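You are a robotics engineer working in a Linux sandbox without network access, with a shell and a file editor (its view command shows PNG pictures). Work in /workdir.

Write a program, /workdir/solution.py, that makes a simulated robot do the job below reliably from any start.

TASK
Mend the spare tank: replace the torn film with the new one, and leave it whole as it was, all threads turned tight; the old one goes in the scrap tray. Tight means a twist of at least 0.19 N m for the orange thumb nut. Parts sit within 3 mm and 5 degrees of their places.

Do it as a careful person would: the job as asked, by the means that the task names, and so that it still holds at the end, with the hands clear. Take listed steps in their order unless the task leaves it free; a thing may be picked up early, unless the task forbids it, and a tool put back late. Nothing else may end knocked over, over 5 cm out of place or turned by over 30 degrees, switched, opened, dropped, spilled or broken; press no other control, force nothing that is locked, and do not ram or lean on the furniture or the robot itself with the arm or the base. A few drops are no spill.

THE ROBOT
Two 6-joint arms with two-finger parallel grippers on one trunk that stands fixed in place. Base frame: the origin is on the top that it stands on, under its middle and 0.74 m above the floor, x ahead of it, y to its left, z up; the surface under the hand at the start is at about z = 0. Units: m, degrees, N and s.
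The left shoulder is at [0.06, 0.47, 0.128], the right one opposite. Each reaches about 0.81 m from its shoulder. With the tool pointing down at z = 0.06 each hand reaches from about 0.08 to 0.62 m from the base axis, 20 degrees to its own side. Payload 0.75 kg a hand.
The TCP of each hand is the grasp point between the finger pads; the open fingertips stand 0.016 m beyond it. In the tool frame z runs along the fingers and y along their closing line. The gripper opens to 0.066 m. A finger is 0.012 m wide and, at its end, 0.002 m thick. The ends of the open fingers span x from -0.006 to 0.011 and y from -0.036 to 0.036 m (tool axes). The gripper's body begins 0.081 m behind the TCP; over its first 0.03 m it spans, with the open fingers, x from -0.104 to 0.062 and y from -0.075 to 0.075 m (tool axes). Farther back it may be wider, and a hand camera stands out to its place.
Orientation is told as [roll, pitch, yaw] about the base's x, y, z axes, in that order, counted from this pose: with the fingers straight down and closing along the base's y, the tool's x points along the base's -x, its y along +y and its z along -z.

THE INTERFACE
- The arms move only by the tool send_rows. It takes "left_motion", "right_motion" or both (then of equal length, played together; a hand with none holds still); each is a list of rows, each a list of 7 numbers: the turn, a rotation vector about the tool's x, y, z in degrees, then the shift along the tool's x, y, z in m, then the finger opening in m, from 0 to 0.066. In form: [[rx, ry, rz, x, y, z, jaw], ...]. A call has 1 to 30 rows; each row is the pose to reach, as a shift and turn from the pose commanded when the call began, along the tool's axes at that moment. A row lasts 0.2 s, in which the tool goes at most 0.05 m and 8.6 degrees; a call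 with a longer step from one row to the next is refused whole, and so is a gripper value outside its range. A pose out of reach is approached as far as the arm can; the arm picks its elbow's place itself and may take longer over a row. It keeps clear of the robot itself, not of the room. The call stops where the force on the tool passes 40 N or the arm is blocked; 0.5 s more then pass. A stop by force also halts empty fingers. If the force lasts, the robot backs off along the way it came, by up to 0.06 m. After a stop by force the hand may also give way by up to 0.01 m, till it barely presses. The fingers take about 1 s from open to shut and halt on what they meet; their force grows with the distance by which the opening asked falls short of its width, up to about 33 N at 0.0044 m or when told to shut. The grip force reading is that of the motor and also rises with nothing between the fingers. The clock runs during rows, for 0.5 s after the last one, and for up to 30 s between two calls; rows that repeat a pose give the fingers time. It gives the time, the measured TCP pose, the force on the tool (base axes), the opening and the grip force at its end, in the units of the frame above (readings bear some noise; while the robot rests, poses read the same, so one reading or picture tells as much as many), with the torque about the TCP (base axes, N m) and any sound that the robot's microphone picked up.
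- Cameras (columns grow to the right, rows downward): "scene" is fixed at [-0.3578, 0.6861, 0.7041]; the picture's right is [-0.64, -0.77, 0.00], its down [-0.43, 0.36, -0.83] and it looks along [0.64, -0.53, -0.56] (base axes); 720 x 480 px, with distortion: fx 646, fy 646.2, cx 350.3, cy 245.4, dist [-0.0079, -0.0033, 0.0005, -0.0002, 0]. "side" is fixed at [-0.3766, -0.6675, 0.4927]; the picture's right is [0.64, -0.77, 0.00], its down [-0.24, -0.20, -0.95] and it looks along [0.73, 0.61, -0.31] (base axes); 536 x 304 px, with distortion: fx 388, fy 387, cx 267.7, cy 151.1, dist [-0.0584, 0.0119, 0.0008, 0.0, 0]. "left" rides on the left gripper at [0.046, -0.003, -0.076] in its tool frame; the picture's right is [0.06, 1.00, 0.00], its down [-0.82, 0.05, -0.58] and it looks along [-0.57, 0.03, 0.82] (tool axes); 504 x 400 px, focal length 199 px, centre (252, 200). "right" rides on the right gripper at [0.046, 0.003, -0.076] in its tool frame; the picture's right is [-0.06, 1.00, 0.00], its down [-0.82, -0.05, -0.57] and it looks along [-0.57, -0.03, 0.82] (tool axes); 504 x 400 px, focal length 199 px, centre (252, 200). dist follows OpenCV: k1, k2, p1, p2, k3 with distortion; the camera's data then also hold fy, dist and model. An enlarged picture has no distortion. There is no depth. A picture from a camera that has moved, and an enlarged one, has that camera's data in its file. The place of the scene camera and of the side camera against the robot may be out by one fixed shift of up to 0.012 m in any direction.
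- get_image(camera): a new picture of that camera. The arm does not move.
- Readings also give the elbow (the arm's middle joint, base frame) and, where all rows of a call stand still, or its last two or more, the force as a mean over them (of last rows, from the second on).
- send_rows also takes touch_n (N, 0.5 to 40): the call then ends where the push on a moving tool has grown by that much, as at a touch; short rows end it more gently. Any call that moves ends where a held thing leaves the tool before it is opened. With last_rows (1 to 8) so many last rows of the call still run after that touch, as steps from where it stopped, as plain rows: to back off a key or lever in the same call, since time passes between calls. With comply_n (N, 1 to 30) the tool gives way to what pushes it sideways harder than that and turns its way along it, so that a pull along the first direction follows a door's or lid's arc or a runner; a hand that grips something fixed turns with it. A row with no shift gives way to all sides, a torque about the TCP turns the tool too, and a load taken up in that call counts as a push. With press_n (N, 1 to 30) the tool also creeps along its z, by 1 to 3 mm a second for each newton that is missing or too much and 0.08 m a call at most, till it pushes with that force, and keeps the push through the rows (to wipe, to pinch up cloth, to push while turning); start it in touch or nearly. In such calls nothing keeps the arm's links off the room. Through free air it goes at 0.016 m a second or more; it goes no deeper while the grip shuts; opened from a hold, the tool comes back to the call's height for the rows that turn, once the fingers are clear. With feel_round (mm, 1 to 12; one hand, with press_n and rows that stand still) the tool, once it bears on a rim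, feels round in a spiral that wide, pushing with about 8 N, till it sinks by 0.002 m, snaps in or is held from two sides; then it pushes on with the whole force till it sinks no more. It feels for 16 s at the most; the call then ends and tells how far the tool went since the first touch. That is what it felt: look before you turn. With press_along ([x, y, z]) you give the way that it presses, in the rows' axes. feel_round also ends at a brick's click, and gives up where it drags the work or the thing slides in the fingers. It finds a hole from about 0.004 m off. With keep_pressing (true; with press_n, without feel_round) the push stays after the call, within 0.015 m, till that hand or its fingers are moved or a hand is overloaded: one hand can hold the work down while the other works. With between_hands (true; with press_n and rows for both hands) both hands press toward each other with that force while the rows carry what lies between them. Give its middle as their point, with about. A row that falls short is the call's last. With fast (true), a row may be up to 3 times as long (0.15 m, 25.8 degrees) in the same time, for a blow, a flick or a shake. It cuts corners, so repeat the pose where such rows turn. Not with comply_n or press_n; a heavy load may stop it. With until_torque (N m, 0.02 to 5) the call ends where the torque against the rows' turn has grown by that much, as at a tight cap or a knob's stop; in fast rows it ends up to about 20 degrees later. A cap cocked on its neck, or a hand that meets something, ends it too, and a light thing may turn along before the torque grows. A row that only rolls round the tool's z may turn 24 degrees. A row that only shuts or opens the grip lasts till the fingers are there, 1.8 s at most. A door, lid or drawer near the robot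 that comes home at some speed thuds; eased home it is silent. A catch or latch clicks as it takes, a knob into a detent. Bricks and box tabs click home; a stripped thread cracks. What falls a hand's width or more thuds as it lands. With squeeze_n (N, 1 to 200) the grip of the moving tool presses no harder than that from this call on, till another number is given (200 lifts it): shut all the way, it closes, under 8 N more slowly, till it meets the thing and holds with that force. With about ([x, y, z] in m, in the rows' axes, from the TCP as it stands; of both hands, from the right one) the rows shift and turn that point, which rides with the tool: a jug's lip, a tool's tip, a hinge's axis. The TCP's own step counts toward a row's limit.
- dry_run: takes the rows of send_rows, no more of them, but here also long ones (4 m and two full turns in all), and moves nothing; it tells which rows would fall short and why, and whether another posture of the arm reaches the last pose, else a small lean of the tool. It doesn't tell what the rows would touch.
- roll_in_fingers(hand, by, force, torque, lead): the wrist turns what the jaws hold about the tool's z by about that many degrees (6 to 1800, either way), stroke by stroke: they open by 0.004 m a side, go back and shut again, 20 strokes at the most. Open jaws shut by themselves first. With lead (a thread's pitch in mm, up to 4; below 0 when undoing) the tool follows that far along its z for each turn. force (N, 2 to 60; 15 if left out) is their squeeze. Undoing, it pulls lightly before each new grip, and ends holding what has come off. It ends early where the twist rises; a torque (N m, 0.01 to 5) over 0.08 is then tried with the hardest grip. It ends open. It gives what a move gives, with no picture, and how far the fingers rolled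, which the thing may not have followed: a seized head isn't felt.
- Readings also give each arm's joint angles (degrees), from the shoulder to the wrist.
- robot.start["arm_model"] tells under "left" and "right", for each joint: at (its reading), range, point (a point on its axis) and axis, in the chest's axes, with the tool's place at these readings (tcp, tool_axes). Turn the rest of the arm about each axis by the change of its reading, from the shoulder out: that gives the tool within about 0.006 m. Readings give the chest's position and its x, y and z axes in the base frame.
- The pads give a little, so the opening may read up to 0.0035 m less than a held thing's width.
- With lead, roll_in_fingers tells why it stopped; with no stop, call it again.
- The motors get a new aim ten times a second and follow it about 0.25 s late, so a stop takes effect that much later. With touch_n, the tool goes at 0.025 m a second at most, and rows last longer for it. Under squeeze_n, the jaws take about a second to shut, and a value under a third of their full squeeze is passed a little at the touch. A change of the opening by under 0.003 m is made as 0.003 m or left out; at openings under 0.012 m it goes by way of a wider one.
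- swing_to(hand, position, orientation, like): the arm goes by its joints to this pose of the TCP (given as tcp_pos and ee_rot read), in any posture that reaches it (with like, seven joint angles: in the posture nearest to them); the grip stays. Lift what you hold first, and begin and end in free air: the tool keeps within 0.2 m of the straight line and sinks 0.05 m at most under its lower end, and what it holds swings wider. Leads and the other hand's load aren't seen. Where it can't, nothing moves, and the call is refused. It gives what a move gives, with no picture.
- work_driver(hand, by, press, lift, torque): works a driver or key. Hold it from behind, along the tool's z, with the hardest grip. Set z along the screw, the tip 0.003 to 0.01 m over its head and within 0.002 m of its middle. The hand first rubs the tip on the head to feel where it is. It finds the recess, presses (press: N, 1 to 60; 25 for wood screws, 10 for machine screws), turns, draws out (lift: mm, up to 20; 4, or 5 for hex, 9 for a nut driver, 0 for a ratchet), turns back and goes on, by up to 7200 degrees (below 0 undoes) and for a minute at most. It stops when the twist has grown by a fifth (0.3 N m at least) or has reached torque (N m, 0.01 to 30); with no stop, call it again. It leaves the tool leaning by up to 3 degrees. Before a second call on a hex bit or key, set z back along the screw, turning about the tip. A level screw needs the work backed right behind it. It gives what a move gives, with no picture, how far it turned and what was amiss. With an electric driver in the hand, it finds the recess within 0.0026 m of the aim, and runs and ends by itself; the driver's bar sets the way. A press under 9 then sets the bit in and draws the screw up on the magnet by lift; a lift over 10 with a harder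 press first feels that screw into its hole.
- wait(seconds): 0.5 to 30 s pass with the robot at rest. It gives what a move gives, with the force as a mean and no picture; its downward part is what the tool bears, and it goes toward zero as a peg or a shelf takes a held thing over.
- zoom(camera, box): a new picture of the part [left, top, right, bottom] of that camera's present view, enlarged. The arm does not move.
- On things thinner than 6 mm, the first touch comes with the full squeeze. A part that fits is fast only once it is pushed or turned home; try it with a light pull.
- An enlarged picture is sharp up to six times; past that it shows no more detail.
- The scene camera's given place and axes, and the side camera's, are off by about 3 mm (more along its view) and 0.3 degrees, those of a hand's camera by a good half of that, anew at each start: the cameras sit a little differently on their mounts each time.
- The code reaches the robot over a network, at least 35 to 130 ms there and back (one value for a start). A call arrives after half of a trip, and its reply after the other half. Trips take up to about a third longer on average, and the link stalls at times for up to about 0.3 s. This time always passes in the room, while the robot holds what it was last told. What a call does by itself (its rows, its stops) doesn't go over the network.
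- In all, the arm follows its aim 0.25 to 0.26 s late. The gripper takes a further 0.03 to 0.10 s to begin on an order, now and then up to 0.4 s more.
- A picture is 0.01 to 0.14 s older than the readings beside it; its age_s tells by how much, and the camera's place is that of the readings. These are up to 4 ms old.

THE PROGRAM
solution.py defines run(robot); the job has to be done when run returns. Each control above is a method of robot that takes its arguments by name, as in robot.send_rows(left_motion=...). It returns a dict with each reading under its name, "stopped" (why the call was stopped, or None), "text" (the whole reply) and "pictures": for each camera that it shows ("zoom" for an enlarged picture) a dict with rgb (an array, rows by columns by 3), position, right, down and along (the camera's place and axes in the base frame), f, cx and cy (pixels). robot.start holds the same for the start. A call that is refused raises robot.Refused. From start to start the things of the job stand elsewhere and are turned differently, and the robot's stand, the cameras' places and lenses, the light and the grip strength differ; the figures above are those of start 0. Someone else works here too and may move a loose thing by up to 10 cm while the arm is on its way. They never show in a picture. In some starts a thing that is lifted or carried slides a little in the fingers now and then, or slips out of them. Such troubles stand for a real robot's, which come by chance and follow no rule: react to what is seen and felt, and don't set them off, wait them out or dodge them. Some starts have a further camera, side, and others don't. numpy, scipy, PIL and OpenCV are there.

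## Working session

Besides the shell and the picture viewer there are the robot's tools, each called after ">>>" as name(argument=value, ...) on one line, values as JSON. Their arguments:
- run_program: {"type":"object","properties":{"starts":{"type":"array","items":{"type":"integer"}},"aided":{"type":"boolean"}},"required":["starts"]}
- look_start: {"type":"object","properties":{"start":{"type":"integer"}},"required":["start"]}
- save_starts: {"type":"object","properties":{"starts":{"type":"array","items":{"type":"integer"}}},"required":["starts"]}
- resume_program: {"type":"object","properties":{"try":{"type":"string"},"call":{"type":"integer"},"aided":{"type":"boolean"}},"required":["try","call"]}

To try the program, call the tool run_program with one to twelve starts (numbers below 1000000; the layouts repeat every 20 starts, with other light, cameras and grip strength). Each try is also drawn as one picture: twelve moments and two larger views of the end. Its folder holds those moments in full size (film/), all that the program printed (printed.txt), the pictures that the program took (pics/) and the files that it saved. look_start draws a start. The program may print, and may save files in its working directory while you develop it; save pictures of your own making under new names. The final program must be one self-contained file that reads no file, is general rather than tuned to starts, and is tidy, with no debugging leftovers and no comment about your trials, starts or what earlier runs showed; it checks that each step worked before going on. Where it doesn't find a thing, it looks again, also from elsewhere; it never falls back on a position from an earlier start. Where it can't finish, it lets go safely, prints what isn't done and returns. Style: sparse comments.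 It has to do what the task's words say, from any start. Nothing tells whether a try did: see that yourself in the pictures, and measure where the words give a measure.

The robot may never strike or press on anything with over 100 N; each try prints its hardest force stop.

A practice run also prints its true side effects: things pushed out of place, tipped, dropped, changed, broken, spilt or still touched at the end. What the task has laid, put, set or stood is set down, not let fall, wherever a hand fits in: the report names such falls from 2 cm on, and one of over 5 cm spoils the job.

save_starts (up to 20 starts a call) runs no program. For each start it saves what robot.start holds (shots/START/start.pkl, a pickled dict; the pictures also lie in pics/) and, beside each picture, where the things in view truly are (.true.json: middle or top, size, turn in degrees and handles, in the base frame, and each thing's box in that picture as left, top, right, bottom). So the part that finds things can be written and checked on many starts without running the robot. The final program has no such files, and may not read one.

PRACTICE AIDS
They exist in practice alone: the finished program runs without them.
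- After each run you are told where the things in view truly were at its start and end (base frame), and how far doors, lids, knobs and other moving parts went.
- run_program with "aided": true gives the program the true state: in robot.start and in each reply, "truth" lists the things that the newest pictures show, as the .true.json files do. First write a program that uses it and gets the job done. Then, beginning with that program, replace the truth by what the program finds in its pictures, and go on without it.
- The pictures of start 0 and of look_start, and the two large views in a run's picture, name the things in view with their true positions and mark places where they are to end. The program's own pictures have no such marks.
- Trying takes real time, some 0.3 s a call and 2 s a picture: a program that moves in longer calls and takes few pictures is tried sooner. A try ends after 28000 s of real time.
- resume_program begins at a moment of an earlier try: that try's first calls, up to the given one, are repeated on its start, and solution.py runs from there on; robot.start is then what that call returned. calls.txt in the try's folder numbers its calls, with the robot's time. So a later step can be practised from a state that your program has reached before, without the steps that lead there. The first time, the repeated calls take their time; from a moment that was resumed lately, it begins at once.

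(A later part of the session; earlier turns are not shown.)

View /tmp/a.jpg

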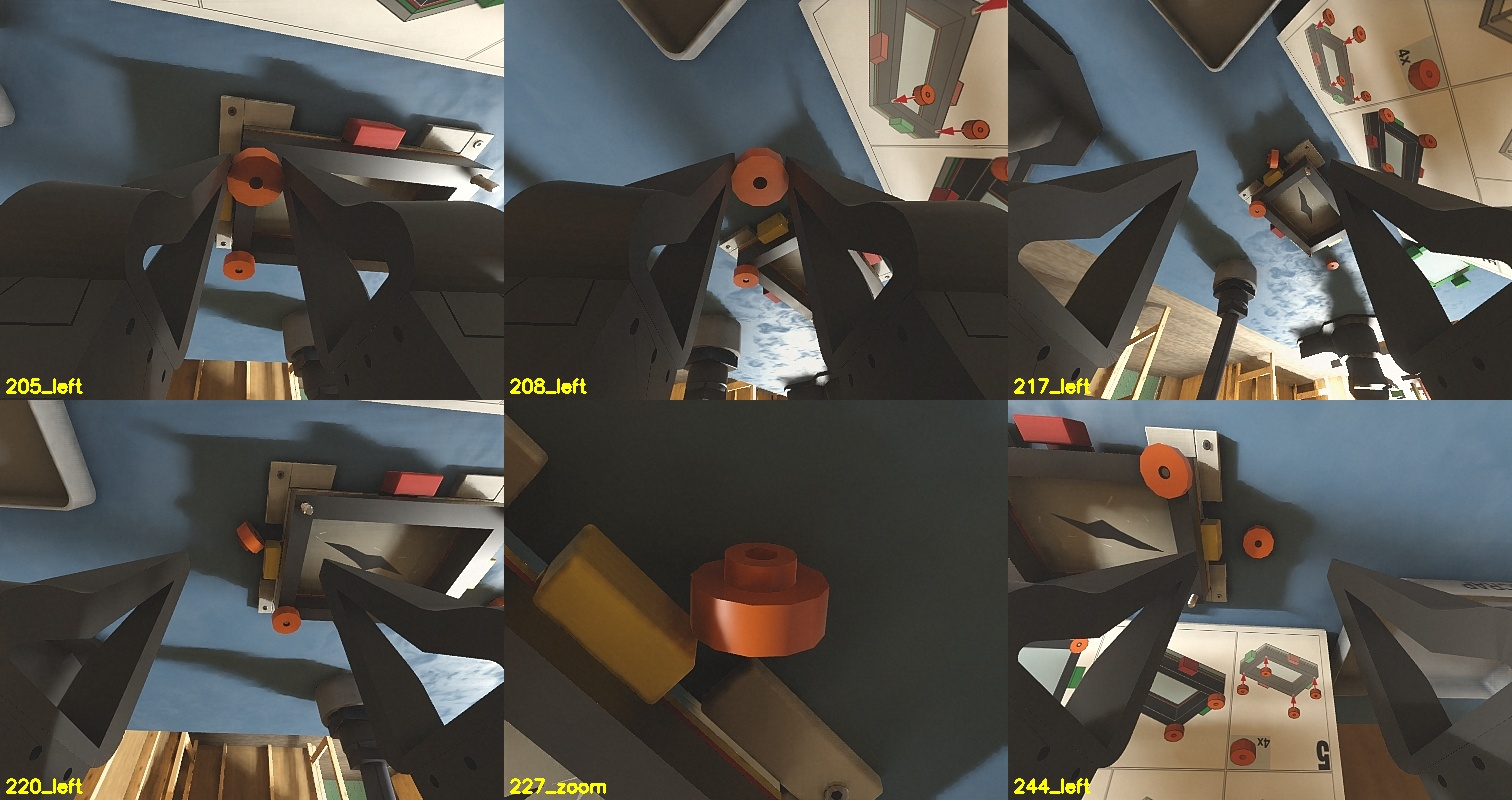

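>>> run_program(starts=[472,473,474,475,476,477,478,479,480,481,482,483])

```text
start 472: the program ran to its end; ended at 1358 s after 709 calls; force stops 0; side effects: none; picture: runs/047_start472/film.png
truly, at the start (base frame, m): new film middle [0.227, -0.219, 0.01], turned 7.0 degrees; red gasket middle [0.29, 0.01, 0.021], turned -90.0 degrees; black tank rim middle [0.29, 0.01, 0.025], turned -90.0 degrees; orange thumb nut middle [0.241, 0.086, 0.042], turned -90.0 degrees; orange thumb nut middle [0.241, -0.065, 0.042], turned -90.0 degrees; orange thumb nut middle [0.338, 0.086, 0.042], turned -90.0 degrees; orange thumb nut middle [0.338, -0.065, 0.042], turned -90.0 degrees; torn film middle [0.29, 0.01, 0.018], turned -90.0 degrees; scrap top [0.415, 0.38, 0.004], turned -90.0 degrees; steel bottom plate middle [0.29, 0.01, 0.024], turned -90.0 degrees; leaflet middle [0.54, -0.019, 0.133], turned -87.0 degrees; wooden rest middle [0.4, -0.33, 0.004], turned -90.0 degrees; scrap tray middle [0.415, 0.38, 0.015], turned -90.0 degrees
truly, at the end (base frame, m): new film middle [0.289, 0.01, 0.018], turned -90.0 degrees; red gasket middle [0.29, 0.011, 0.021], turned -91.0 degrees; black tank rim middle [0.289, 0.01, 0.025], turned -90.0 degrees; orange thumb nut middle [0.242, 0.086, 0.042], turned -146.0 degrees; orange thumb nut middle [0.241, -0.065, 0.042], turned -71.0 degrees; orange thumb nut middle [0.339, 0.085, 0.042], turned -110.0 degrees; orange thumb nut middle [0.338, -0.066, 0.042], turned -133.0 degrees; torn film middle [0.415, 0.38, 0.014], turned -90.0 degrees; scrap top [0.415, 0.38, 0.004], turned -90.0 degrees; wooden rest middle [0.4, -0.33, 0.004], turned -90.0 degrees; scrap tray middle [0.415, 0.38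, 0.015], turned -90.0 degrees; steel bottom plate middle [0.29, 0.01, 0.024], turned -90.0 degrees
Trying again: the nut is not where it was.
The tank is mended and the torn film lies in the scrap tray.

start 473: the program ran to its end; ended at 1433 s after 757 calls; force stops 0; side effects: none; picture: runs/047_start473/film.png
truly, at the start (base frame, m): new film middle [0.418, -0.237, 0.018], turned 143.0 degrees; red gasket middle [0.29, 0.11, 0.021], turned -90.0 degrees; black tank rim middle [0.29, 0.11, 0.025], turned -90.0 degrees; orange thumb nut middle [0.241, 0.186, 0.042], turned -90.0 degrees; orange thumb nut middle [0.241, 0.035, 0.042], turned -90.0 degrees; orange thumb nut middle [0.338, 0.186, 0.042], turned -90.0 degrees; orange thumb nut middle [0.338, 0.035, 0.042], turned -90.0 degrees; torn film middle [0.29, 0.11, 0.018], turned -90.0 degrees; scrap top [0.415, 0.48, 0.004], turned -90.0 degrees; steel bottom plate middle [0.29, 0.11, 0.024], turned -90.0 degrees; scrap tray middle [0.415, 0.48, 0.015], turned -90.0 degrees; leaflet middle [0.55, 0.111, 0.133], turned -92.0 degrees; wooden rest middle [0.4, -0.23, 0.004], turned -90.0 degrees
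truly, at the end (base frame, m): new film middle [0.29, 0.111, 0.018], turned 90.0 degrees; red gasket middle [0.289, 0.111, 0.021], turned -90.0 degrees; black tank rim middle [0.289, 0.111, 0.025], turned -90.0 degrees; orange thumb nut middle [0.241, 0.186, 0.042], turned -87.0 degrees; orange thumb nut middle [0.241, 0.035, 0.042], turned -28.0 degrees; orange thumb nut middle [0.338, 0.186, 0.042], turned -78.0 degrees; orange thumb nut middle [0.338, 0.035, 0.042], turned -172.0 degrees; torn film middle [0.415, 0.477, 0.014], turned -91.0 degrees; scrap top [0.415, 0.48, 0.004], turned -90.0 degrees; wooden rest middle [0.4, -0.23, 0.004], turned -90.0 degrees; scrap tray middle [0.415, 0.48, 0.015], turned -90.0 degrees; steel bottom plate middle [0.29, 0.111, 0.024], turned -90.0 degrees; leaflet middle [0.55, 0.111, 0.133], turned -92.0 degrees
Trying again: the gasket slipped out of the fingers.
The tank is mended and the torn film lies in the scrap tray.

start 474: the program ran to its end; ended at 1442 s after 769 calls; force stops 0; side effects: none; picture: runs/047_start474/film.png
truly, at the start (base frame, m): new film middle [0.152, -0.276, 0.01], turned -38.0 degrees; red gasket middle [0.19, 0.06, 0.021], turned -90.0 degrees; black tank rim middle [0.19, 0.06, 0.025], turned -90.0 degrees; orange thumb nut middle [0.141, 0.136, 0.042], turned -90.0 degrees; orange thumb nut middle [0.142, -0.015, 0.042], turned -90.0 degrees; orange thumb nut middle [0.238, 0.136, 0.042], turned -90.0 degrees; orange thumb nut middle [0.239, -0.015, 0.042], turned -90.0 degrees; torn film middle [0.19, 0.06, 0.018], turned -90.0 degrees; scrap top [0.315, 0.43, 0.004], turned -90.0 degrees; leaflet middle [0.451, 0.064, 0.133], turned -88.0 degrees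; steel bottom plate middle [0.19, 0.06, 0.024], turned -90.0 degrees; wooden rest middle [0.3, -0.28, 0.004], turned -90.0 degrees; scrap tray middle [0.315, 0.43, 0.015], turned -90.0 degrees
truly, at the end (base frame, m): new film middle [0.19, 0.06, 0.018], turned -90.0 degrees; red gasket middle [0.189, 0.06, 0.021], turned -90.0 degrees; black tank rim middle [0.19, 0.06, 0.025], turned -90.0 degrees; orange thumb nut middle [0.141, 0.136, 0.042], turned 163.0 degrees; orange thumb nut middle [0.141, -0.015, 0.042], turned -100.0 degrees; orange thumb nut middle [0.238, 0.136, 0.042], turned -141.0 degrees; orange thumb nut middle [0.238, -0.015, 0.042], turned -102.0 degrees; torn film middle [0.314, 0.433, 0.014], turned -88.0 degrees; scrap top [0.315, 0.43, 0.004], turned -90.0 degrees; wooden rest middle [0.3, -0.28, 0.004], turned -90.0 degrees; scrap tray middle [0.315, 0.43, 0.015], turned -90.0 degrees; steel bottom plate middle [0.19, 0.06, 0.024], turned -90.0 degrees; leaflet middle [0.451, 0.064, 0.133], turned -88.0 degrees
Trying again: the rim slipped out of the fingers.
The tank is mended and the torn film lies in the scrap tray.

start 475: the program ran to its end; ended at 1333 s after 692 calls; force stops 0; side effects: none; picture: runs/047_start475/film.png
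truly, at the start (base frame, m): new film middle [0.229, -0.33, 0.016], turned -29.0 degrees; red gasket middle [0.19, 0.06, 0.021], turned -90.0 degrees; black tank rim middle [0.19, 0.06, 0.025], turned -90.0 degrees; orange thumb nut middle [0.141, 0.136, 0.042], turned -90.0 degrees; orange thumb nut middle [0.141, -0.015, 0.042], turned -90.0 degrees; orange thumb nut middle [0.238, 0.136, 0.042], turned -90.0 degrees; orange thumb nut middle [0.238, -0.015, 0.042], turned -90.0 degrees; torn film middle [0.19, 0.06, 0.018], turned -90.0 degrees; scrap top [0.315, 0.43, 0.004], turned -90.0 degrees; leaflet middle [0.397, 0.044, 0.133], turned -97.0 degrees; steel bottom plate middle [0.19, 0.06, 0.024], turned -90.0 degrees; wooden rest middle [0.315, -0.287, 0.004], turned -108.0 degrees; scrap tray middle [0.315, 0.43, 0.015], turned -90.0 degrees
truly, at the end (base frame, m): new film middle [0.19, 0.061, 0.018], turned -90.0 degrees; red gasket middle [0.19, 0.061, 0.021], turned -90.0 degrees; black tank rim middle [0.19, 0.06, 0.025], turned -90.0 degrees; orange thumb nut middle [0.141, 0.136, 0.042], turned -164.0 degrees; orange thumb nut middle [0.141, -0.015, 0.042], turned -106.0 degrees; orange thumb nut middle [0.238, 0.136, 0.042], turned -109.0 degrees; orange thumb nut middle [0.238, -0.015, 0.042], turned -155.0 degrees; torn film middle [0.309, 0.429, 0.014], turned -90.0 degrees; scrap top [0.315, 0.43, 0.004], turned -90.0 degrees; wooden rest middle [0.315, -0.287, 0.004], turned -108.0 degrees; scrap tray middle [0.315, 0.43, 0.015], turned -90.0 degrees; steel bottom plate middle [0.19, 0.06, 0.024], turned -90.0 degrees; leaflet middle [0.397, 0.044, 0.133], turned -97.0 degrees
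The tank is mended and the torn film lies in the scrap tray.

start 476: the program ran to its end; ended at 1415 s after 748 calls; force stops 0; side effects: none; picture: runs/047_start476/film.png
truly, at the start (base frame, m): new film middle [0.207, -0.18, 0.014], turned -118.0 degrees; red gasket middle [0.19, 0.06, 0.021], turned -90.0 degrees; black tank rim middle [0.19, 0.06, 0.025], turned -90.0 degrees; orange thumb nut middle [0.141, 0.136, 0.042], turned -90.0 degrees; orange thumb nut middle [0.141, -0.015, 0.042], turned -90.0 degrees; orange thumb nut middle [0.238, 0.136, 0.042], turned -90.0 degrees; orange thumb nut middle [0.238, -0.015, 0.042], turned -90.0 degrees; torn film middle [0.19, 0.06, 0.018], turned -90.0 degrees; scrap top [0.315, 0.43, 0.004], turned -90.0 degrees; leaflet middle [0.453, 0.06, 0.133], turned -90.0 degrees; steel bottom plate middle [0.19, 0.06, 0.024], turned -90.0 degrees; wooden rest middle [0.3, -0.28, 0.004], turned -90.0 degrees; scrap tray middle [0.315, 0.43, 0.015], turned -90.0 degrees
truly, at the end (base frame, m): new film middle [0.19, 0.061, 0.018], turned -90.0 degrees; red gasket middle [0.189, 0.06, 0.021], turned -90.0 degrees; black tank rim middle [0.19, 0.06, 0.025], turned -90.0 degrees; orange thumb nut middle [0.141, 0.136, 0.042], turned -139.0 degrees; orange thumb nut middle [0.141, -0.015, 0.042], turned -161.0 degrees; orange thumb nut middle [0.238, 0.136, 0.042], turned -92.0 degrees; orange thumb nut middle [0.238, -0.015, 0.042], turned -115.0 degrees; torn film middle [0.316, 0.426, 0.014], turned -90.0 degrees; scrap top [0.315, 0.43, 0.004], turned -90.0 degrees; wooden rest middle [0.3, -0.28, 0.004], turned -90.0 degrees; scrap tray middle [0.315, 0.43, 0.015], turned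 -90.0 degrees; steel bottom plate middle [0.19, 0.06, 0.024], turned -90.0 degrees; leaflet middle [0.453, 0.06, 0.133], turned -90.0 degrees
Trying again: the nut is not where it was.
The tank is mended and the torn film lies in the scrap tray.

start 477: the program ran to its end; ended at 1450 s after 818 calls; force stops 0; side effects: none; picture: runs/047_start477/film.png
truly, at the start (base frame, m): new film middle [0.187, -0.276, 0.01], turned -42.0 degrees; red gasket middle [0.29, 0.06, 0.021], turned -90.0 degrees; black tank rim middle [0.29, 0.06, 0.025], turned -90.0 degrees; orange thumb nut middle [0.241, 0.136, 0.042], turned -90.0 degrees; orange thumb nut middle [0.242, -0.015, 0.042], turned -90.0 degrees; orange thumb nut middle [0.338, 0.136, 0.042], turned -90.0 degrees; orange thumb nut middle [0.339, -0.015, 0.042], turned -90.0 degrees; torn film middle [0.29, 0.06, 0.018], turned -90.0 degrees; scrap top [0.415, 0.43, 0.004], turned -90.0 degrees; steel bottom plate middle [0.29, 0.06, 0.024], turned -90.0 degrees; wooden rest middle [0.4, -0.28, 0.004], turned -90.0 degrees; leaflet middle [0.529, 0.056, 0.133], turned -86.0 degrees; scrap tray middle [0.415, 0.43, 0.015], turned -90.0 degrees
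truly, at the end (base frame, m): new film middle [0.29, 0.059, 0.018], turned -90.0 degrees; red gasket middle [0.291, 0.061, 0.021], turned -90.0 degrees; black tank rim middle [0.289, 0.061, 0.025], turned -90.0 degrees; orange thumb nut middle [0.242, 0.136, 0.042], turned -109.0 degrees; orange thumb nut middle [0.241, -0.015, 0.042], turned -117.0 degrees; orange thumb nut middle [0.339, 0.135, 0.042], turned -78.0 degrees; orange thumb nut middle [0.338, -0.016, 0.042], turned -87.0 degrees; torn film middle [0.417, 0.431, 0.014], turned -89.0 degrees; scrap top [0.415, 0.43, 0.004], turned -90.0 degrees; wooden rest middle [0.4, -0.28, 0.004], turned -90.0 degrees; scrap tray middle [0.415, 0.43, 0.015], turned -90.0 degrees; steel bottom plate middle [0.29, 0.06, 0.024], turned -90.0 degrees
Trying again: the new film is not where it was.
The tank is mended and the torn film lies in the scrap tray.

start 478: the program ran to its end; ended at 1411 s after 734 calls; force stops 0; side effects: none; picture: runs/047_start478/film.png
truly, at the start (base frame, m): new film middle [0.118, -0.207, 0.01], turned -148.0 degrees; red gasket middle [0.19, 0.06, 0.021], turned -90.0 degrees; black tank rim middle [0.19, 0.06, 0.025], turned -90.0 degrees; orange thumb nut middle [0.141, 0.136, 0.042], turned -90.0 degrees; orange thumb nut middle [0.141, -0.015, 0.042], turned -90.0 degrees; orange thumb nut middle [0.238, 0.136, 0.042], turned -90.0 degrees; orange thumb nut middle [0.238, -0.015, 0.042], turned -90.0 degrees; torn film middle [0.19, 0.06, 0.018], turned -90.0 degrees; scrap top [0.315, 0.43, 0.004], turned -90.0 degrees; leaflet middle [0.424, 0.028, 0.133], turned -88.0 degrees; steel bottom plate middle [0.19, 0.06, 0.024], turned -90.0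 degrees; scrap tray middle [0.315, 0.43, 0.015], turned -90.0 degrees; wooden rest middle [0.3, -0.28, 0.004], turned -90.0 degrees
truly, at the end (base frame, m): new film middle [0.191, 0.061, 0.018], turned 90.0 degrees; red gasket middle [0.191, 0.059, 0.021], turned -90.0 degrees; black tank rim middle [0.191, 0.06, 0.025], turned -90.0 degrees; orange thumb nut middle [0.142, 0.136, 0.042], turned -14.0 degrees; orange thumb nut middle [0.141, -0.015, 0.042], turned 11.0 degrees; orange thumb nut middle [0.239, 0.135, 0.042], turned -95.0 degrees; orange thumb nut middle [0.238, -0.016, 0.042], turned -156.0 degrees; torn film middle [0.314, 0.429, 0.014], turned -90.0 degrees; scrap top [0.315, 0.43, 0.004], turned -90.0 degrees; wooden rest middle [0.3, -0.28, 0.004], turned -90.0 degrees; scrap tray middle [0.315, 0.43, 0.015], turned -90.0 degrees; steel bottom plate middle [0.19, 0.06, 0.024], turned -90.0 degrees; leaflet middle [0.424, 0.028, 0.133], turned -88.0 degrees
The tank is mended and the torn film lies in the scrap tray.

start 479: the program ran to its end; ended at 1367 s after 721 calls; force stops 0; side effects: none; picture: runs/047_start479/film.png
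truly, at the start (base frame, m): new film middle [0.252, -0.32, 0.01], turned -46.0 degrees; red gasket middle [0.34, 0.01, 0.021], turned -90.0 degrees; black tank rim middle [0.34, 0.01, 0.025], turned -90.0 degrees; orange thumb nut middle [0.291, 0.086, 0.042], turned -90.0 degrees; orange thumb nut middle [0.291, -0.065, 0.042], turned -90.0 degrees; orange thumb nut middle [0.388, 0.086, 0.042], turned -90.0 degrees; orange thumb nut middle [0.388, -0.065, 0.042], turned -90.0 degrees; torn film middle [0.34, 0.01, 0.018], turned -90.0 degrees; scrap top [0.465, 0.38, 0.004], turned -90.0 degrees; steel bottom plate middle [0.34, 0.01, 0.024], turned -90.0 degrees; wooden rest middle [0.45, -0.33, 0.004], turned -90.0 degrees; leaflet middle [0.602, 0.01, 0.133], turned -92.0 degrees; scrap tray middle [0.465, 0.38, 0.015], turned -90.0 degrees
truly, at the end (base frame, m): new film middle [0.34, 0.009, 0.018], turned -90.0 degrees; red gasket middle [0.34, 0.009, 0.021], turned -90.0 degrees; black tank rim middle [0.341, 0.009, 0.025], turned -90.0 degrees; orange thumb nut middle [0.292, 0.085, 0.042], turned -105.0 degrees; orange thumb nut middle [0.292, -0.066, 0.042], turned -91.0 degrees; orange thumb nut middle [0.389, 0.085, 0.042], turned -110.0 degrees; orange thumb nut middle [0.389, -0.066, 0.042], turned -113.0 degrees; torn film middle [0.465, 0.377, 0.014], turned -91.0 degrees; scrap top [0.465, 0.38, 0.004], turned -90.0 degrees; wooden rest middle [0.45, -0.33, 0.004], turned -90.0 degrees; scrap tray middle [0.465, 0.38, 0.015], turned -90.0 degrees; steel bottom plate middle [0.34, 0.01, 0.024], turned -90.0 degrees
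Trying again: the nut is not where it was.
The tank is mended and the torn film lies in the scrap tray.

start 480: the program ran to its end; ended at 1703 s after 927 calls; force stops 0; side effects: none; picture: runs/047_start480/film.png
truly, at the start (base frame, m): new film middle [0.47, -0.322, 0.01], turned 95.0 degrees; red gasket middle [0.24, 0.06, 0.021], turned -90.0 degrees; black tank rim middle [0.24, 0.06, 0.025], turned -90.0 degrees; orange thumb nut middle [0.191, 0.136, 0.042], turned -90.0 degrees; orange thumb nut middle [0.192, -0.015, 0.042], turned -90.0 degrees; orange thumb nut middle [0.288, 0.136, 0.042], turned -90.0 degrees; orange thumb nut middle [0.289, -0.015, 0.042], turned -90.0 degrees; torn film middle [0.24, 0.06, 0.018], turned -90.0 degrees; scrap top [0.365, 0.43, 0.004], turned -90.0 degrees; leaflet middle [0.449, 0.053, 0.133], turned -87.0 degrees; steel bottom plate middle [0.24, 0.06, 0.024], turned -90.0 degrees; wooden rest middle [0.35, -0.28, 0.004], turned -90.0 degrees; scrap tray middle [0.365, 0.43, 0.015], turned -90.0 degrees
truly, at the end (base frame, m): new film middle [0.24, 0.061, 0.018], turned 90.0 degrees; red gasket middle [0.24, 0.06, 0.021], turned -90.0 degrees; black tank rim middle [0.241, 0.06, 0.025], turned -90.0 degrees; orange thumb nut middle [0.192, 0.136, 0.042], turned -76.0 degrees; orange thumb nut middle [0.191, -0.015, 0.042], turned -90.0 degrees; orange thumb nut middle [0.289, 0.135, 0.042], turned -155.0 degrees; orange thumb nut middle [0.288, -0.016, 0.042], turned -152.0 degrees; torn film middle [0.364, 0.431, 0.014], turned -89.0 degrees; scrap top [0.365, 0.43, 0.004], turned -90.0 degrees; wooden rest middle [0.35, -0.28, 0.004], turned -90.0 degrees; scrap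 tray middle [0.365, 0.43, 0.015], turned -90.0 degrees; steel bottom plate middle [0.24, 0.06, 0.024], turned -90.0 degrees; leaflet middle [0.449, 0.053, 0.133], turned -87.0 degrees
Trying again: the nut slipped out of the fingers.
Trying again: the nut slipped out of the fingers.
Trying again: the new film slipped out of the fingers.
The tank is mended and the torn film lies in the scrap tray.

start 481: the program ran to its end; ended at 1571 s after 837 calls; force stops 0; side effects: none; picture: runs/047_start481/film.png
truly, at the start (base frame, m): new film middle [0.369, -0.35, 0.016], turned -167.0 degrees; red gasket middle [0.24, 0.01, 0.021], turned -90.0 degrees; black tank rim middle [0.24, 0.01, 0.025], turned -90.0 degrees; orange thumb nut middle [0.191, 0.086, 0.042], turned -90.0 degrees; orange thumb nut middle [0.191, -0.065, 0.042], turned -90.0 degrees; orange thumb nut middle [0.288, 0.086, 0.042], turned -90.0 degrees; orange thumb nut middle [0.288, -0.065, 0.042], turned -90.0 degrees; torn film middle [0.24, 0.01, 0.018], turned -90.0 degrees; scrap top [0.365, 0.38, 0.004], turned -90.0 degrees; leaflet middle [0.496, -0.011, 0.133], turned -94.0 degrees; scrap tray middle [0.365, 0.38, 0.015], turned -90.0 degrees; steel bottom plate middle [0.24, 0.01, 0.024], turned -90.0 degrees; wooden rest middle [0.35, -0.33, 0.004], turned -90.0 degrees
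truly, at the end (base frame, m): new film middle [0.24, 0.01, 0.018], turned -91.0 degrees; red gasket middle [0.239, 0.009, 0.021], turned -90.0 degrees; black tank rim middle [0.24, 0.01, 0.025], turned -90.0 degrees; orange thumb nut middle [0.192, 0.086, 0.042], turned -178.0 degrees; orange thumb nut middle [0.191, -0.065, 0.042], turned -131.0 degrees; orange thumb nut middle [0.289, 0.085, 0.042], turned -126.0 degrees; orange thumb nut middle [0.288, -0.066, 0.042], turned -57.0 degrees; torn film middle [0.365, 0.378, 0.014], turned -89.0 degrees; scrap top [0.365, 0.38, 0.004], turned -90.0 degrees; wooden rest middle [0.35, -0.33, 0.004], turned -90.0 degrees; scrap tray middle [0.365, 0.38, 0.015], turned -90.0 degrees; steel bottom plate middle [0.24, 0.01, 0.024], turned -90.0 degrees
Trying again: the left arm was stopped: stopped in row 7 (left hand): the held thing left the tool; the commanded pose is now the measured one.
The tank is mended and the torn film lies in the scrap tray.

start 482: the program ran to its end; ended at 1459 s after 725 calls; force stops 0; side effects: none; picture: runs/047_start482/film.png
truly, at the start (base frame, m): new film middle [0.195, -0.148, 0.014], turned 61.0 degrees; red gasket middle [0.19, 0.11, 0.021], turned -90.0 degrees; black tank rim middle [0.19, 0.11, 0.025], turned -90.0 degrees; orange thumb nut middle [0.141, 0.186, 0.042], turned -90.0 degrees; orange thumb nut middle [0.141, 0.035, 0.042], turned -90.0 degrees; orange thumb nut middle [0.238, 0.186, 0.042], turned -90.0 degrees; orange thumb nut middle [0.238, 0.035, 0.042], turned -90.0 degrees; torn film middle [0.19, 0.11, 0.018], turned -90.0 degrees; scrap top [0.315, 0.48, 0.004], turned -90.0 degrees; leaflet middle [0.424, 0.083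, 0.133], turned -87.0 degrees; steel bottom plate middle [0.19, 0.11, 0.024], turned -90.0 degrees; wooden rest middle [0.3, -0.23, 0.004], turned -90.0 degrees; scrap tray middle [0.315, 0.48, 0.015], turned -90.0 degrees
truly, at the end (base frame, m): new film middle [0.191, 0.11, 0.018], turned 90.0 degrees; red gasket middle [0.19, 0.111, 0.021], turned -90.0 degrees; black tank rim middle [0.189, 0.111, 0.025], turned -90.0 degrees; orange thumb nut middle [0.142, 0.186, 0.042], turned -163.0 degrees; orange thumb nut middle [0.141, 0.035, 0.042], turned -32.0 degrees; orange thumb nut middle [0.239, 0.186, 0.042], turned -176.0 degrees; orange thumb nut middle [0.238, 0.035, 0.042], turned -71.0 degrees; torn film middle [0.315, 0.48, 0.014], turned -90.0 degrees; scrap top [0.315, 0.48, 0.004], turned -90.0 degrees; wooden rest middle [0.3, -0.23, 0.004], turned -90.0 degrees; scrap tray middle [0.315, 0.48, 0.015], turned -90.0 degrees; steel bottom plate middle [0.19, 0.11, 0.024], turned -90.0 degrees; leaflet middle [0.424, 0.083, 0.133], turned -87.0 degrees
Trying again: the nut is not where it was.
The tank is mended and the torn film lies in the scrap tray.

start 483: the program ran to its end; ended at 1438 s after 735 calls; force stops 0; side effects: none; picture: runs/047_start483/film.png
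truly, at the start (base frame, m): new film middle [0.084, -0.252, 0.015], turned 10.0 degrees; red gasket middle [0.14, 0.01, 0.021], turned -90.0 degrees; black tank rim middle [0.14, 0.01, 0.025], turned -90.0 degrees; orange thumb nut middle [0.091, 0.086, 0.042], turned -90.0 degrees; orange thumb nut middle [0.091, -0.065, 0.042], turned -90.0 degrees; orange thumb nut middle [0.188, 0.086, 0.042], turned -90.0 degrees; orange thumb nut middle [0.188, -0.065, 0.042], turned -90.0 degrees; torn film middle [0.14, 0.01, 0.018], turned -90.0 degrees; scrap top [0.265, 0.38, 0.004], turned -90.0 degrees; leaflet middle [0.387, 0.001, 0.133], turned -93.0 degrees; steel bottom plate middle [0.14, 0.01, 0.024], turned -90.0 degrees; wooden rest middle [0.185, -0.3, 0.004], turned -86.0 degrees; scrap tray middle [0.265, 0.38, 0.015], turned -90.0 degrees
truly, at the end (base frame, m): new film middle [0.141, 0.011, 0.018], turned -90.0 degrees; red gasket middle [0.14, 0.01, 0.021], turned -91.0 degrees; black tank rim middle [0.14, 0.01, 0.025], turned -90.0 degrees; orange thumb nut middle [0.092, 0.086, 0.042], turned -116.0 degrees; orange thumb nut middle [0.091, -0.065, 0.042], turned 141.0 degrees; orange thumb nut middle [0.189, 0.085, 0.042], turned -94.0 degrees; orange thumb nut middle [0.188, -0.066, 0.042], turned -99.0 degrees; torn film middle [0.265, 0.378, 0.014], turned -91.0 degrees; scrap top [0.265, 0.38, 0.004], turned -90.0 degrees; wooden rest middle [0.185, -0.3, 0.004], turned -86.0 degrees; scrap tray middle [0.265, 0.38, 0.015], turned -90.0 degrees; leaflet middle [0.387, 0.001, 0.133], turned -93.0 degrees; steel bottom plate middle [0.14, 0.01, 0.024], turned -90.0 degrees
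Trying again: the new film is not where it was.
The tank is mended and the torn film lies in the scrap tray.
```

>>> run_program(starts=[484,485,486,487,488,489,490,491])

```text
start 484: the program ran to its end; ended at 1484 s after 768 calls; force stops 0; side effects: none; picture: runs/048_start484/film.png
truly, at the start (base frame, m): new film middle [0.258, -0.429, 0.017], turned 95.0 degrees; red gasket middle [0.14, 0.01, 0.021], turned -90.0 degrees; black tank rim middle [0.14, 0.01, 0.025], turned -90.0 degrees; orange thumb nut middle [0.091, 0.086, 0.042], turned -90.0 degrees; orange thumb nut middle [0.091, -0.065, 0.042], turned -90.0 degrees; orange thumb nut middle [0.188, 0.086, 0.042], turned -90.0 degrees; orange thumb nut middle [0.188, -0.065, 0.042], turned -90.0 degrees; torn film middle [0.14, 0.01, 0.018], turned -90.0 degrees; scrap top [0.265, 0.38, 0.004], turned -90.0 degrees; leaflet middle [0.379, -0.01, 0.133], turned -94.0 degrees; wooden rest middle [0.25, -0.33, 0.004], turned -90.0 degrees; steel bottom plate middle [0.14, 0.01, 0.024], turned -90.0 degrees; scrap tray middle [0.265, 0.38, 0.015], turned -90.0 degrees
truly, at the end (base frame, m): new film middle [0.14, 0.011, 0.018], turned 90.0 degrees; red gasket middle [0.14, 0.01, 0.021], turned -90.0 degrees; black tank rim middle [0.14, 0.011, 0.025], turned -90.0 degrees; orange thumb nut middle [0.092, 0.086, 0.042], turned -147.0 degrees; orange thumb nut middle [0.091, -0.065, 0.042], turned -149.0 degrees; orange thumb nut middle [0.189, 0.086, 0.042], turned -103.0 degrees; orange thumb nut middle [0.188, -0.065, 0.042], turned -92.0 degrees; torn film middle [0.266, 0.379, 0.014], turned -90.0 degrees; scrap top [0.265, 0.38, 0.004], turned -90.0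 degrees; wooden rest middle [0.25, -0.33, 0.004], turned -90.0 degrees; scrap tray middle [0.265, 0.38, 0.015], turned -90.0 degrees; steel bottom plate middle [0.14, 0.01, 0.024], turned -90.0 degrees; leaflet middle [0.379, -0.01, 0.133], turned -94.0 degrees
The tank is mended and the torn film lies in the scrap tray.

start 485: the program ran to its end; ended at 1991 s after 1081 calls; force stops 0; side effects: none; picture: runs/048_start485/film.png
truly, at the start (base frame, m): new film middle [0.051, -0.244, 0.01], turned 167.0 degrees; red gasket middle [0.14, -0.04, 0.021], turned -90.0 degrees; black tank rim middle [0.14, -0.04, 0.025], turned -90.0 degrees; orange thumb nut middle [0.091, 0.036, 0.042], turned -90.0 degrees; orange thumb nut middle [0.091, -0.115, 0.042], turned -90.0 degrees; orange thumb nut middle [0.188, 0.036, 0.042], turned -90.0 degrees; orange thumb nut middle [0.188, -0.115, 0.042], turned -90.0 degrees; torn film middle [0.14, -0.04, 0.018], turned -90.0 degrees; scrap top [0.265, 0.33, 0.004], turned -90.0 degrees; leaflet middle [0.401, -0.053, 0.133], turned -93.0 degrees; steel bottom plate middle [0.14, -0.04, 0.024], turned -90.0 degrees; wooden rest middle [0.25, -0.38, 0.004], turned -90.0 degrees; scrap tray middle [0.265, 0.33, 0.015], turned -90.0 degrees
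truly, at the end (base frame, m): new film middle [0.14, -0.039, 0.018], turned 90.0 degrees; red gasket middle [0.14, -0.039, 0.021], turned -90.0 degrees; black tank rim middle [0.14, -0.041, 0.025], turned -90.0 degrees; orange thumb nut middle [0.091, 0.036, 0.042], turned -56.0 degrees; orange thumb nut middle [0.091, -0.115, 0.042], turned -86.0 degrees; orange thumb nut middle [0.188, 0.035, 0.042], turned -61.0 degrees; orange thumb nut middle [0.188, -0.116, 0.042], turned 39.0 degrees; torn film middle [0.266, 0.329, 0.014], turned -90.0 degrees; scrap top [0.265, 0.33, 0.004], turned -90.0 degrees; scrap tray middle [0.265, 0.33, 0.015], turned -90.0 degrees; wooden rest middle [0.25, -0.38, 0.004], turned -90.0 degrees; steel bottom plate middle [0.14, -0.04, 0.024], turned -90.0 degrees; leaflet middle [0.401, -0.053, 0.133], turned -93.0 degrees
Trying again: the nut slipped out of the fingers.
Trying again: the nut cannot be brought to lie well.
Trying again: the nut is not where it was.
Trying again: the nut is not where it was.
Trying again: the nut is not where it was.
The tank is mended and the torn film lies in the scrap tray.

start 486: the program ran to its end; ended at 1567 s after 906 calls; force stops 0; side effects: none; picture: runs/048_start486/film.png
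truly, at the start (base frame, m): new film middle [0.049, -0.204, 0.01], turned 10.0 degrees; red gasket middle [0.14, 0.06, 0.021], turned -90.0 degrees; black tank rim middle [0.14, 0.06, 0.025], turned -90.0 degrees; orange thumb nut middle [0.091, 0.136, 0.042], turned -90.0 degrees; orange thumb nut middle [0.092, -0.015, 0.042], turned -90.0 degrees; orange thumb nut middle [0.188, 0.136, 0.042], turned -90.0 degrees; orange thumb nut middle [0.189, -0.015, 0.042], turned -90.0 degrees; torn film middle [0.14, 0.06, 0.018], turned -90.0 degrees; scrap top [0.265, 0.43, 0.004], turned -90.0 degrees; leaflet middle [0.393, 0.063, 0.133], turned -93.0 degrees; steel bottom plate middle [0.14, 0.06, 0.024], turned -90.0 degrees; scrap tray middle [0.265, 0.43, 0.015], turned -90.0 degrees; wooden rest middle [0.25, -0.28, 0.004], turned -90.0 degrees
truly, at the end (base frame, m): new film middle [0.14, 0.061, 0.018], turned -90.0 degrees; red gasket middle [0.141, 0.061, 0.021], turned -90.0 degrees; black tank rim middle [0.14, 0.06, 0.025], turned -90.0 degrees; orange thumb nut middle [0.092, 0.136, 0.042], turned -165.0 degrees; orange thumb nut middle [0.091, -0.015, 0.042], turned 166.0 degrees; orange thumb nut middle [0.189, 0.135, 0.042], turned -92.0 degrees; orange thumb nut middle [0.188, -0.016, 0.042], turned -161.0 degrees; torn film middle [0.264, 0.429, 0.014], turned -90.0 degrees; scrap top [0.265, 0.43, 0.004], turned -90.0 degrees; wooden rest middle [0.25, -0.28, 0.004], turned -90.0 degrees; scrap tray middle [0.265, 0.43, 0.015], turned -90.0 degrees; leaflet middle [0.393, 0.063, 0.133], turned -93.0 degrees; steel bottom plate middle [0.14, 0.06, 0.024], turned -90.0 degrees
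The tank is mended and the torn film lies in the scrap tray.

start 487: the program ran to its end; ended at 1594 s after 875 calls; force stops 0; side effects: none; picture: runs/048_start487/film.png
truly, at the start (base frame, m): new film middle [0.287, -0.284, 0.018], turned -75.0 degrees; red gasket middle [0.24, 0.11, 0.021], turned -90.0 degrees; black tank rim middle [0.24, 0.11, 0.025], turned -90.0 degrees; orange thumb nut middle [0.191, 0.186, 0.042], turned -90.0 degrees; orange thumb nut middle [0.191, 0.035, 0.042], turned -90.0 degrees; orange thumb nut middle [0.288, 0.186, 0.042], turned -90.0 degrees; orange thumb nut middle [0.288, 0.035, 0.042], turned -90.0 degrees; torn film middle [0.24, 0.11, 0.018], turned -90.0 degrees; scrap top [0.365, 0.48, 0.004], turned -90.0 degrees; leaflet middle [0.463, 0.113, 0.133], turned -91.0 degrees; steel bottom plate middle [0.24, 0.11, 0.024], turned -90.0 degrees; scrap tray middle [0.365, 0.48, 0.015], turned -90.0 degrees; wooden rest middle [0.324, -0.297, 0.004], turned -109.0 degrees
truly, at the end (base frame, m): new film middle [0.24, 0.111, 0.018], turned -90.0 degrees; red gasket middle [0.24, 0.111, 0.021], turned -91.0 degrees; black tank rim middle [0.241, 0.111, 0.025], turned -90.0 degrees; orange thumb nut middle [0.192, 0.186, 0.042], turned -124.0 degrees; orange thumb nut middle [0.192, 0.035, 0.042], turned -146.0 degrees; orange thumb nut middle [0.289, 0.186, 0.042], turned -151.0 degrees; orange thumb nut middle [0.289, 0.035, 0.042], turned -107.0 degrees; torn film middle [0.363, 0.475, 0.014], turned -92.0 degrees; scrap top [0.365, 0.48, 0.004], turned -90.0 degrees; wooden rest middle [0.324, -0.297, 0.004], turned -109.0 degrees; scrap tray middle [0.365, 0.48, 0.015],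 turned -90.0 degrees; steel bottom plate middle [0.24, 0.111, 0.024], turned -90.0 degrees; leaflet middle [0.463, 0.113, 0.133], turned -91.0 degrees
Trying again: the rim slipped out of the fingers.
Trying again: the new film sticks on the studs.
Trying again: the new film slipped out of the fingers.
The tank is mended and the torn film lies in the scrap tray.

start 488: the program ran to its end; ended at 1552 s after 845 calls; force stops 0; side effects: none; picture: runs/048_start488/film.png
truly, at the start (base frame, m): new film middle [0.264, -0.312, 0.015], turned -25.0 degrees; red gasket middle [0.14, 0.11, 0.021], turned -90.0 degrees; black tank rim middle [0.14, 0.11, 0.025], turned -90.0 degrees; orange thumb nut middle [0.091, 0.186, 0.042], turned -90.0 degrees; orange thumb nut middle [0.091, 0.035, 0.042], turned -90.0 degrees; orange thumb nut middle [0.188, 0.186, 0.042], turned -90.0 degrees; orange thumb nut middle [0.188, 0.035, 0.042], turned -90.0 degrees; torn film middle [0.14, 0.11, 0.018], turned -90.0 degrees; scrap top [0.265, 0.48, 0.004], turned -90.0 degrees; leaflet middle [0.383, 0.105, 0.133], turned -90.0 degrees; steel bottom plate middle [0.14, 0.11, 0.024], turned -90.0 degrees; scrap tray middle [0.265, 0.48, 0.015], turned -90.0 degrees; wooden rest middle [0.183, -0.256, 0.004], turned -93.0 degrees
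truly, at the end (base frame, m): new film middle [0.14, 0.111, 0.018], turned -90.0 degrees; red gasket middle [0.139, 0.111, 0.021], turned -90.0 degrees; black tank rim middle [0.14, 0.11, 0.025], turned -90.0 degrees; orange thumb nut middle [0.092, 0.186, 0.042], turned -139.0 degrees; orange thumb nut middle [0.092, 0.035, 0.042], turned -120.0 degrees; orange thumb nut middle [0.189, 0.186, 0.042], turned -64.0 degrees; orange thumb nut middle [0.189, 0.035, 0.042], turned -3.0 degrees; torn film middle [0.266, 0.478, 0.014], turned -90.0 degrees; scrap top [0.265, 0.48, 0.004], turned -90.0 degrees; wooden rest middle [0.183, -0.256, 0.004], turned -93.0 degrees; scrap tray middle [0.265, 0.48, 0.015], turned -90.0 degrees; leaflet middle [0.383, 0.105, 0.133], turned -90.0 degrees; steel bottom plate middle [0.14, 0.11, 0.024], turned -90.0 degrees
The tank is mended and the torn film lies in the scrap tray.

start 489: the program ran to its end; ended at 1581 s after 883 calls; force stops 0; side effects: none; picture: runs/048_start489/film.png
truly, at the start (base frame, m): new film middle [0.103, -0.219, 0.01], turned -11.0 degrees; red gasket middle [0.14, 0.06, 0.021], turned -90.0 degrees; black tank rim middle [0.14, 0.06, 0.025], turned -90.0 degrees; orange thumb nut middle [0.091, 0.136, 0.042], turned -90.0 degrees; orange thumb nut middle [0.091, -0.015, 0.042], turned -90.0 degrees; orange thumb nut middle [0.188, 0.136, 0.042], turned -90.0 degrees; orange thumb nut middle [0.188, -0.015, 0.042], turned -90.0 degrees; torn film middle [0.14, 0.06, 0.018], turned -90.0 degrees; scrap top [0.265, 0.43, 0.004], turned -90.0 degrees; leaflet middle [0.354, 0.039, 0.133], turned -89.0 degrees; scrap tray middle [0.265, 0.43, 0.015], turned -90.0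 degrees; steel bottom plate middle [0.14, 0.06, 0.024], turned -90.0 degrees; wooden rest middle [0.25, -0.28, 0.004], turned -90.0 degrees
truly, at the end (base frame, m): new film middle [0.139, 0.061, 0.018], turned -90.0 degrees; red gasket middle [0.14, 0.06, 0.021], turned -90.0 degrees; black tank rim middle [0.14, 0.059, 0.025], turned -90.0 degrees; orange thumb nut middle [0.092, 0.136, 0.042], turned 143.0 degrees; orange thumb nut middle [0.091, -0.015, 0.042], turned 169.0 degrees; orange thumb nut middle [0.189, 0.135, 0.042], turned -124.0 degrees; orange thumb nut middle [0.188, -0.016, 0.042], turned 36.0 degrees; torn film middle [0.265, 0.428, 0.014], turned -91.0 degrees; scrap top [0.265, 0.43, 0.004], turned -90.0 degrees; wooden rest middle [0.25, -0.28, 0.004], turned -90.0 degrees; scrap tray middle [0.265, 0.43, 0.015], turned -90.0 degrees; steel bottom plate middle [0.14, 0.06, 0.024], turned -90.0 degrees; leaflet middle [0.354, 0.039, 0.133], turned -89.0 degrees
Trying again: the nut is not where it was.
The tank is mended and the torn film lies in the scrap tray.

start 490: the program ran to its end; ended at 1577 s after 839 calls; force stops 0; side effects: none; picture: runs/048_start490/film.png
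truly, at the start (base frame, m): new film middle [0.366, -0.274, 0.018], turned 106.0 degrees; red gasket middle [0.24, 0.06, 0.021], turned -90.0 degrees; black tank rim middle [0.24, 0.06, 0.025], turned -90.0 degrees; orange thumb nut middle [0.191, 0.136, 0.042], turned -90.0 degrees; orange thumb nut middle [0.192, -0.015, 0.042], turned -90.0 degrees; orange thumb nut middle [0.288, 0.136, 0.042], turned -90.0 degrees; orange thumb nut middle [0.289, -0.015, 0.042], turned -90.0 degrees; torn film middle [0.24, 0.06, 0.018], turned -90.0 degrees; scrap top [0.365, 0.43, 0.004], turned -90.0 degrees; leaflet middle [0.444, 0.068, 0.133], turned -91.0 degrees; steel bottom plate middle [0.24, 0.06, 0.024], turned -90.0 degrees; scrap tray middle [0.365, 0.43, 0.015], turned -90.0 degrees; wooden rest middle [0.322, -0.277, 0.004], turned -83.0 degrees
truly, at the end (base frame, m): new film middle [0.241, 0.06, 0.018], turned 90.0 degrees; red gasket middle [0.24, 0.061, 0.021], turned -91.0 degrees; black tank rim middle [0.241, 0.06, 0.025], turned -90.0 degrees; orange thumb nut middle [0.192, 0.136, 0.042], turned 8.0 degrees; orange thumb nut middle [0.191, -0.015, 0.042], turned -149.0 degrees; orange thumb nut middle [0.289, 0.135, 0.042], turned 178.0 degrees; orange thumb nut middle [0.288, -0.016, 0.042], turned 160.0 degrees; torn film middle [0.366, 0.43, 0.014], turned -90.0 degrees; scrap top [0.365, 0.43, 0.004], turned -90.0 degrees; wooden rest middle [0.322, -0.277, 0.004], turned -83.0 degrees; scrap tray middle [0.365, 0.43, 0.015], turned -90.0 degrees; steel bottom plate middle [0.24, 0.06, 0.024], turned -90.0 degrees; leaflet middle [0.444, 0.068, 0.133], turned -91.0 degrees
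Trying again: the nut slipped out of the fingers.
The tank is mended and the torn film lies in the scrap tray.

start 491: the program ran to its end; ended at 1412 s after 784 calls; force stops 0; side effects: none; picture: runs/048_start491/film.png
truly, at the start (base frame, m): new film middle [0.144, -0.212, 0.01], turned 172.0 degrees; red gasket middle [0.24, 0.06, 0.021], turned -90.0 degrees; black tank rim middle [0.24, 0.06, 0.025], turned -90.0 degrees; orange thumb nut middle [0.191, 0.136, 0.042], turned -90.0 degrees; orange thumb nut middle [0.192, -0.015, 0.042], turned -90.0 degrees; orange thumb nut middle [0.288, 0.136, 0.042], turned -90.0 degrees; orange thumb nut middle [0.289, -0.015, 0.042], turned -90.0 degrees; torn film middle [0.24, 0.06, 0.018], turned -90.0 degrees; scrap top [0.365, 0.43, 0.004], turned -90.0 degrees; leaflet middle [0.503, 0.06, 0.133], turned -90.0 degrees; steel bottom plate middle [0.24, 0.06, 0.024], turned -90.0 degrees; wooden rest middle [0.35, -0.28, 0.004], turned -90.0 degrees; scrap tray middle [0.365, 0.43, 0.015], turned -90.0 degrees
truly, at the end (base frame, m): new film middle [0.239, 0.06, 0.018], turned 90.0 degrees; red gasket middle [0.239, 0.061, 0.021], turned -90.0 degrees; black tank rim middle [0.24, 0.059, 0.025], turned -90.0 degrees; orange thumb nut middle [0.191, 0.135, 0.042], turned -73.0 degrees; orange thumb nut middle [0.191, -0.016, 0.042], turned -104.0 degrees; orange thumb nut middle [0.288, 0.135, 0.042], turned -102.0 degrees; orange thumb nut middle [0.288, -0.016, 0.042], turned 156.0 degrees; torn film middle [0.366, 0.431, 0.014], turned -89.0 degrees; scrap top [0.365, 0.43, 0.004], turned -90.0 degrees; wooden rest middle [0.35, -0.28, 0.004], turned -90.0 degrees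; scrap tray middle [0.365, 0.43, 0.015], turned -90.0 degrees; steel bottom plate middle [0.239, 0.06, 0.024], turned -90.0 degrees; leaflet middle [0.503, 0.06, 0.133], turned -90.0 degrees
Trying again: the nut is not where it was.
The tank is mended and the torn film lies in the scrap tray.
```

View /workdir/runs/048_start485/film.png

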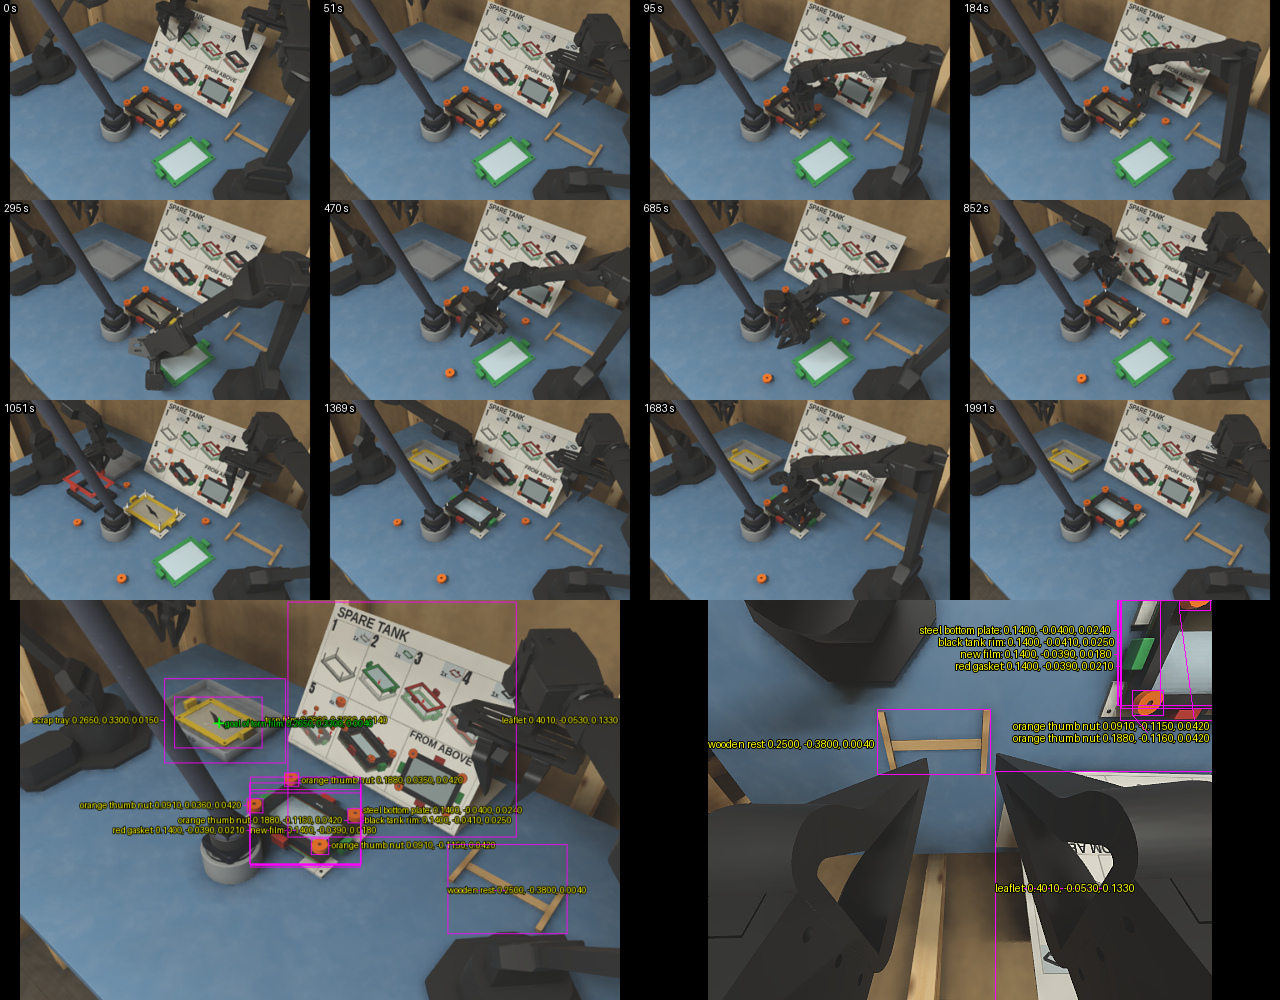

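```bash
cd /workdir; cmp solution.py old/final_f.py && echo "same as tested"; ls runs/048_start485; [ -f runs/048_start485/solution.py ] && cmp solution.py runs/048_start485/solution.py && echo "same as run copy"; python3 -m py_compile solution.py && echo compiles; grep -nE "open\(|pickle|imwrite|imread|truth|\bL\(|P6|traceback|/workdir|start [0-9]|TODO" solution.py; head -16 solution.py; grep -c "^ *#" solution.py; echo; cat runs/045_*/printed.txt runs/047_*/printed.txt runs/048_*/printed.txt | cut -c1-100 | sed 's/row [0-9]*/row N/' | sort | uniq -c | sort -rn; grep -l slipped runs/045_*/printed.txt runs/047_*/printed.txt runs/048_*/printed.txt | wc -l
```

```text
same as tested
calls.txt
film
film.png
pics
printed.txt
solution.py
same as run copy
compiles
"""Mend the spare tank: nuts off, rim and gasket aside, torn film to scrap, then rebuild with the new film."""
from collections import namedtuple
from contextlib import suppress
from itertools import chain, islice, product
from operator import itemgetter

import cv2
import numpy as np
from scipy.linalg import block_diag
from scipy.spatial.transform import Rotation

# ---------------------------------------------------------------- poses

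DOWN = np.diag([-1.0, 1.0, -1.0])
SCORE = itemgetter(0)

26

     23 The tank is mended and the torn film lies in the scrap tray.
      9 Trying again: the nut is not where it was.
      4 Trying again: the nut slipped out of the fingers.
      2 Trying again: the rim slipped out of the fingers.
      2 Trying again: the new film slipped out of the fingers.
      2 Trying again: the new film is not where it was.
      1 Trying again: the right arm was stopped: stopped in row N (right hand): the held thing left the tool
      1 Trying again: the nut cannot be brought to lie well.
      1 Trying again: the new film sticks on the studs.
      1 Trying again: the left arm was stopped: stopped in row N (left hand): the held thing left the tool; 
      1 Trying again: the gasket slipped out of the fingers.
      1 Trying again: something is in the way of the nut.
6
```

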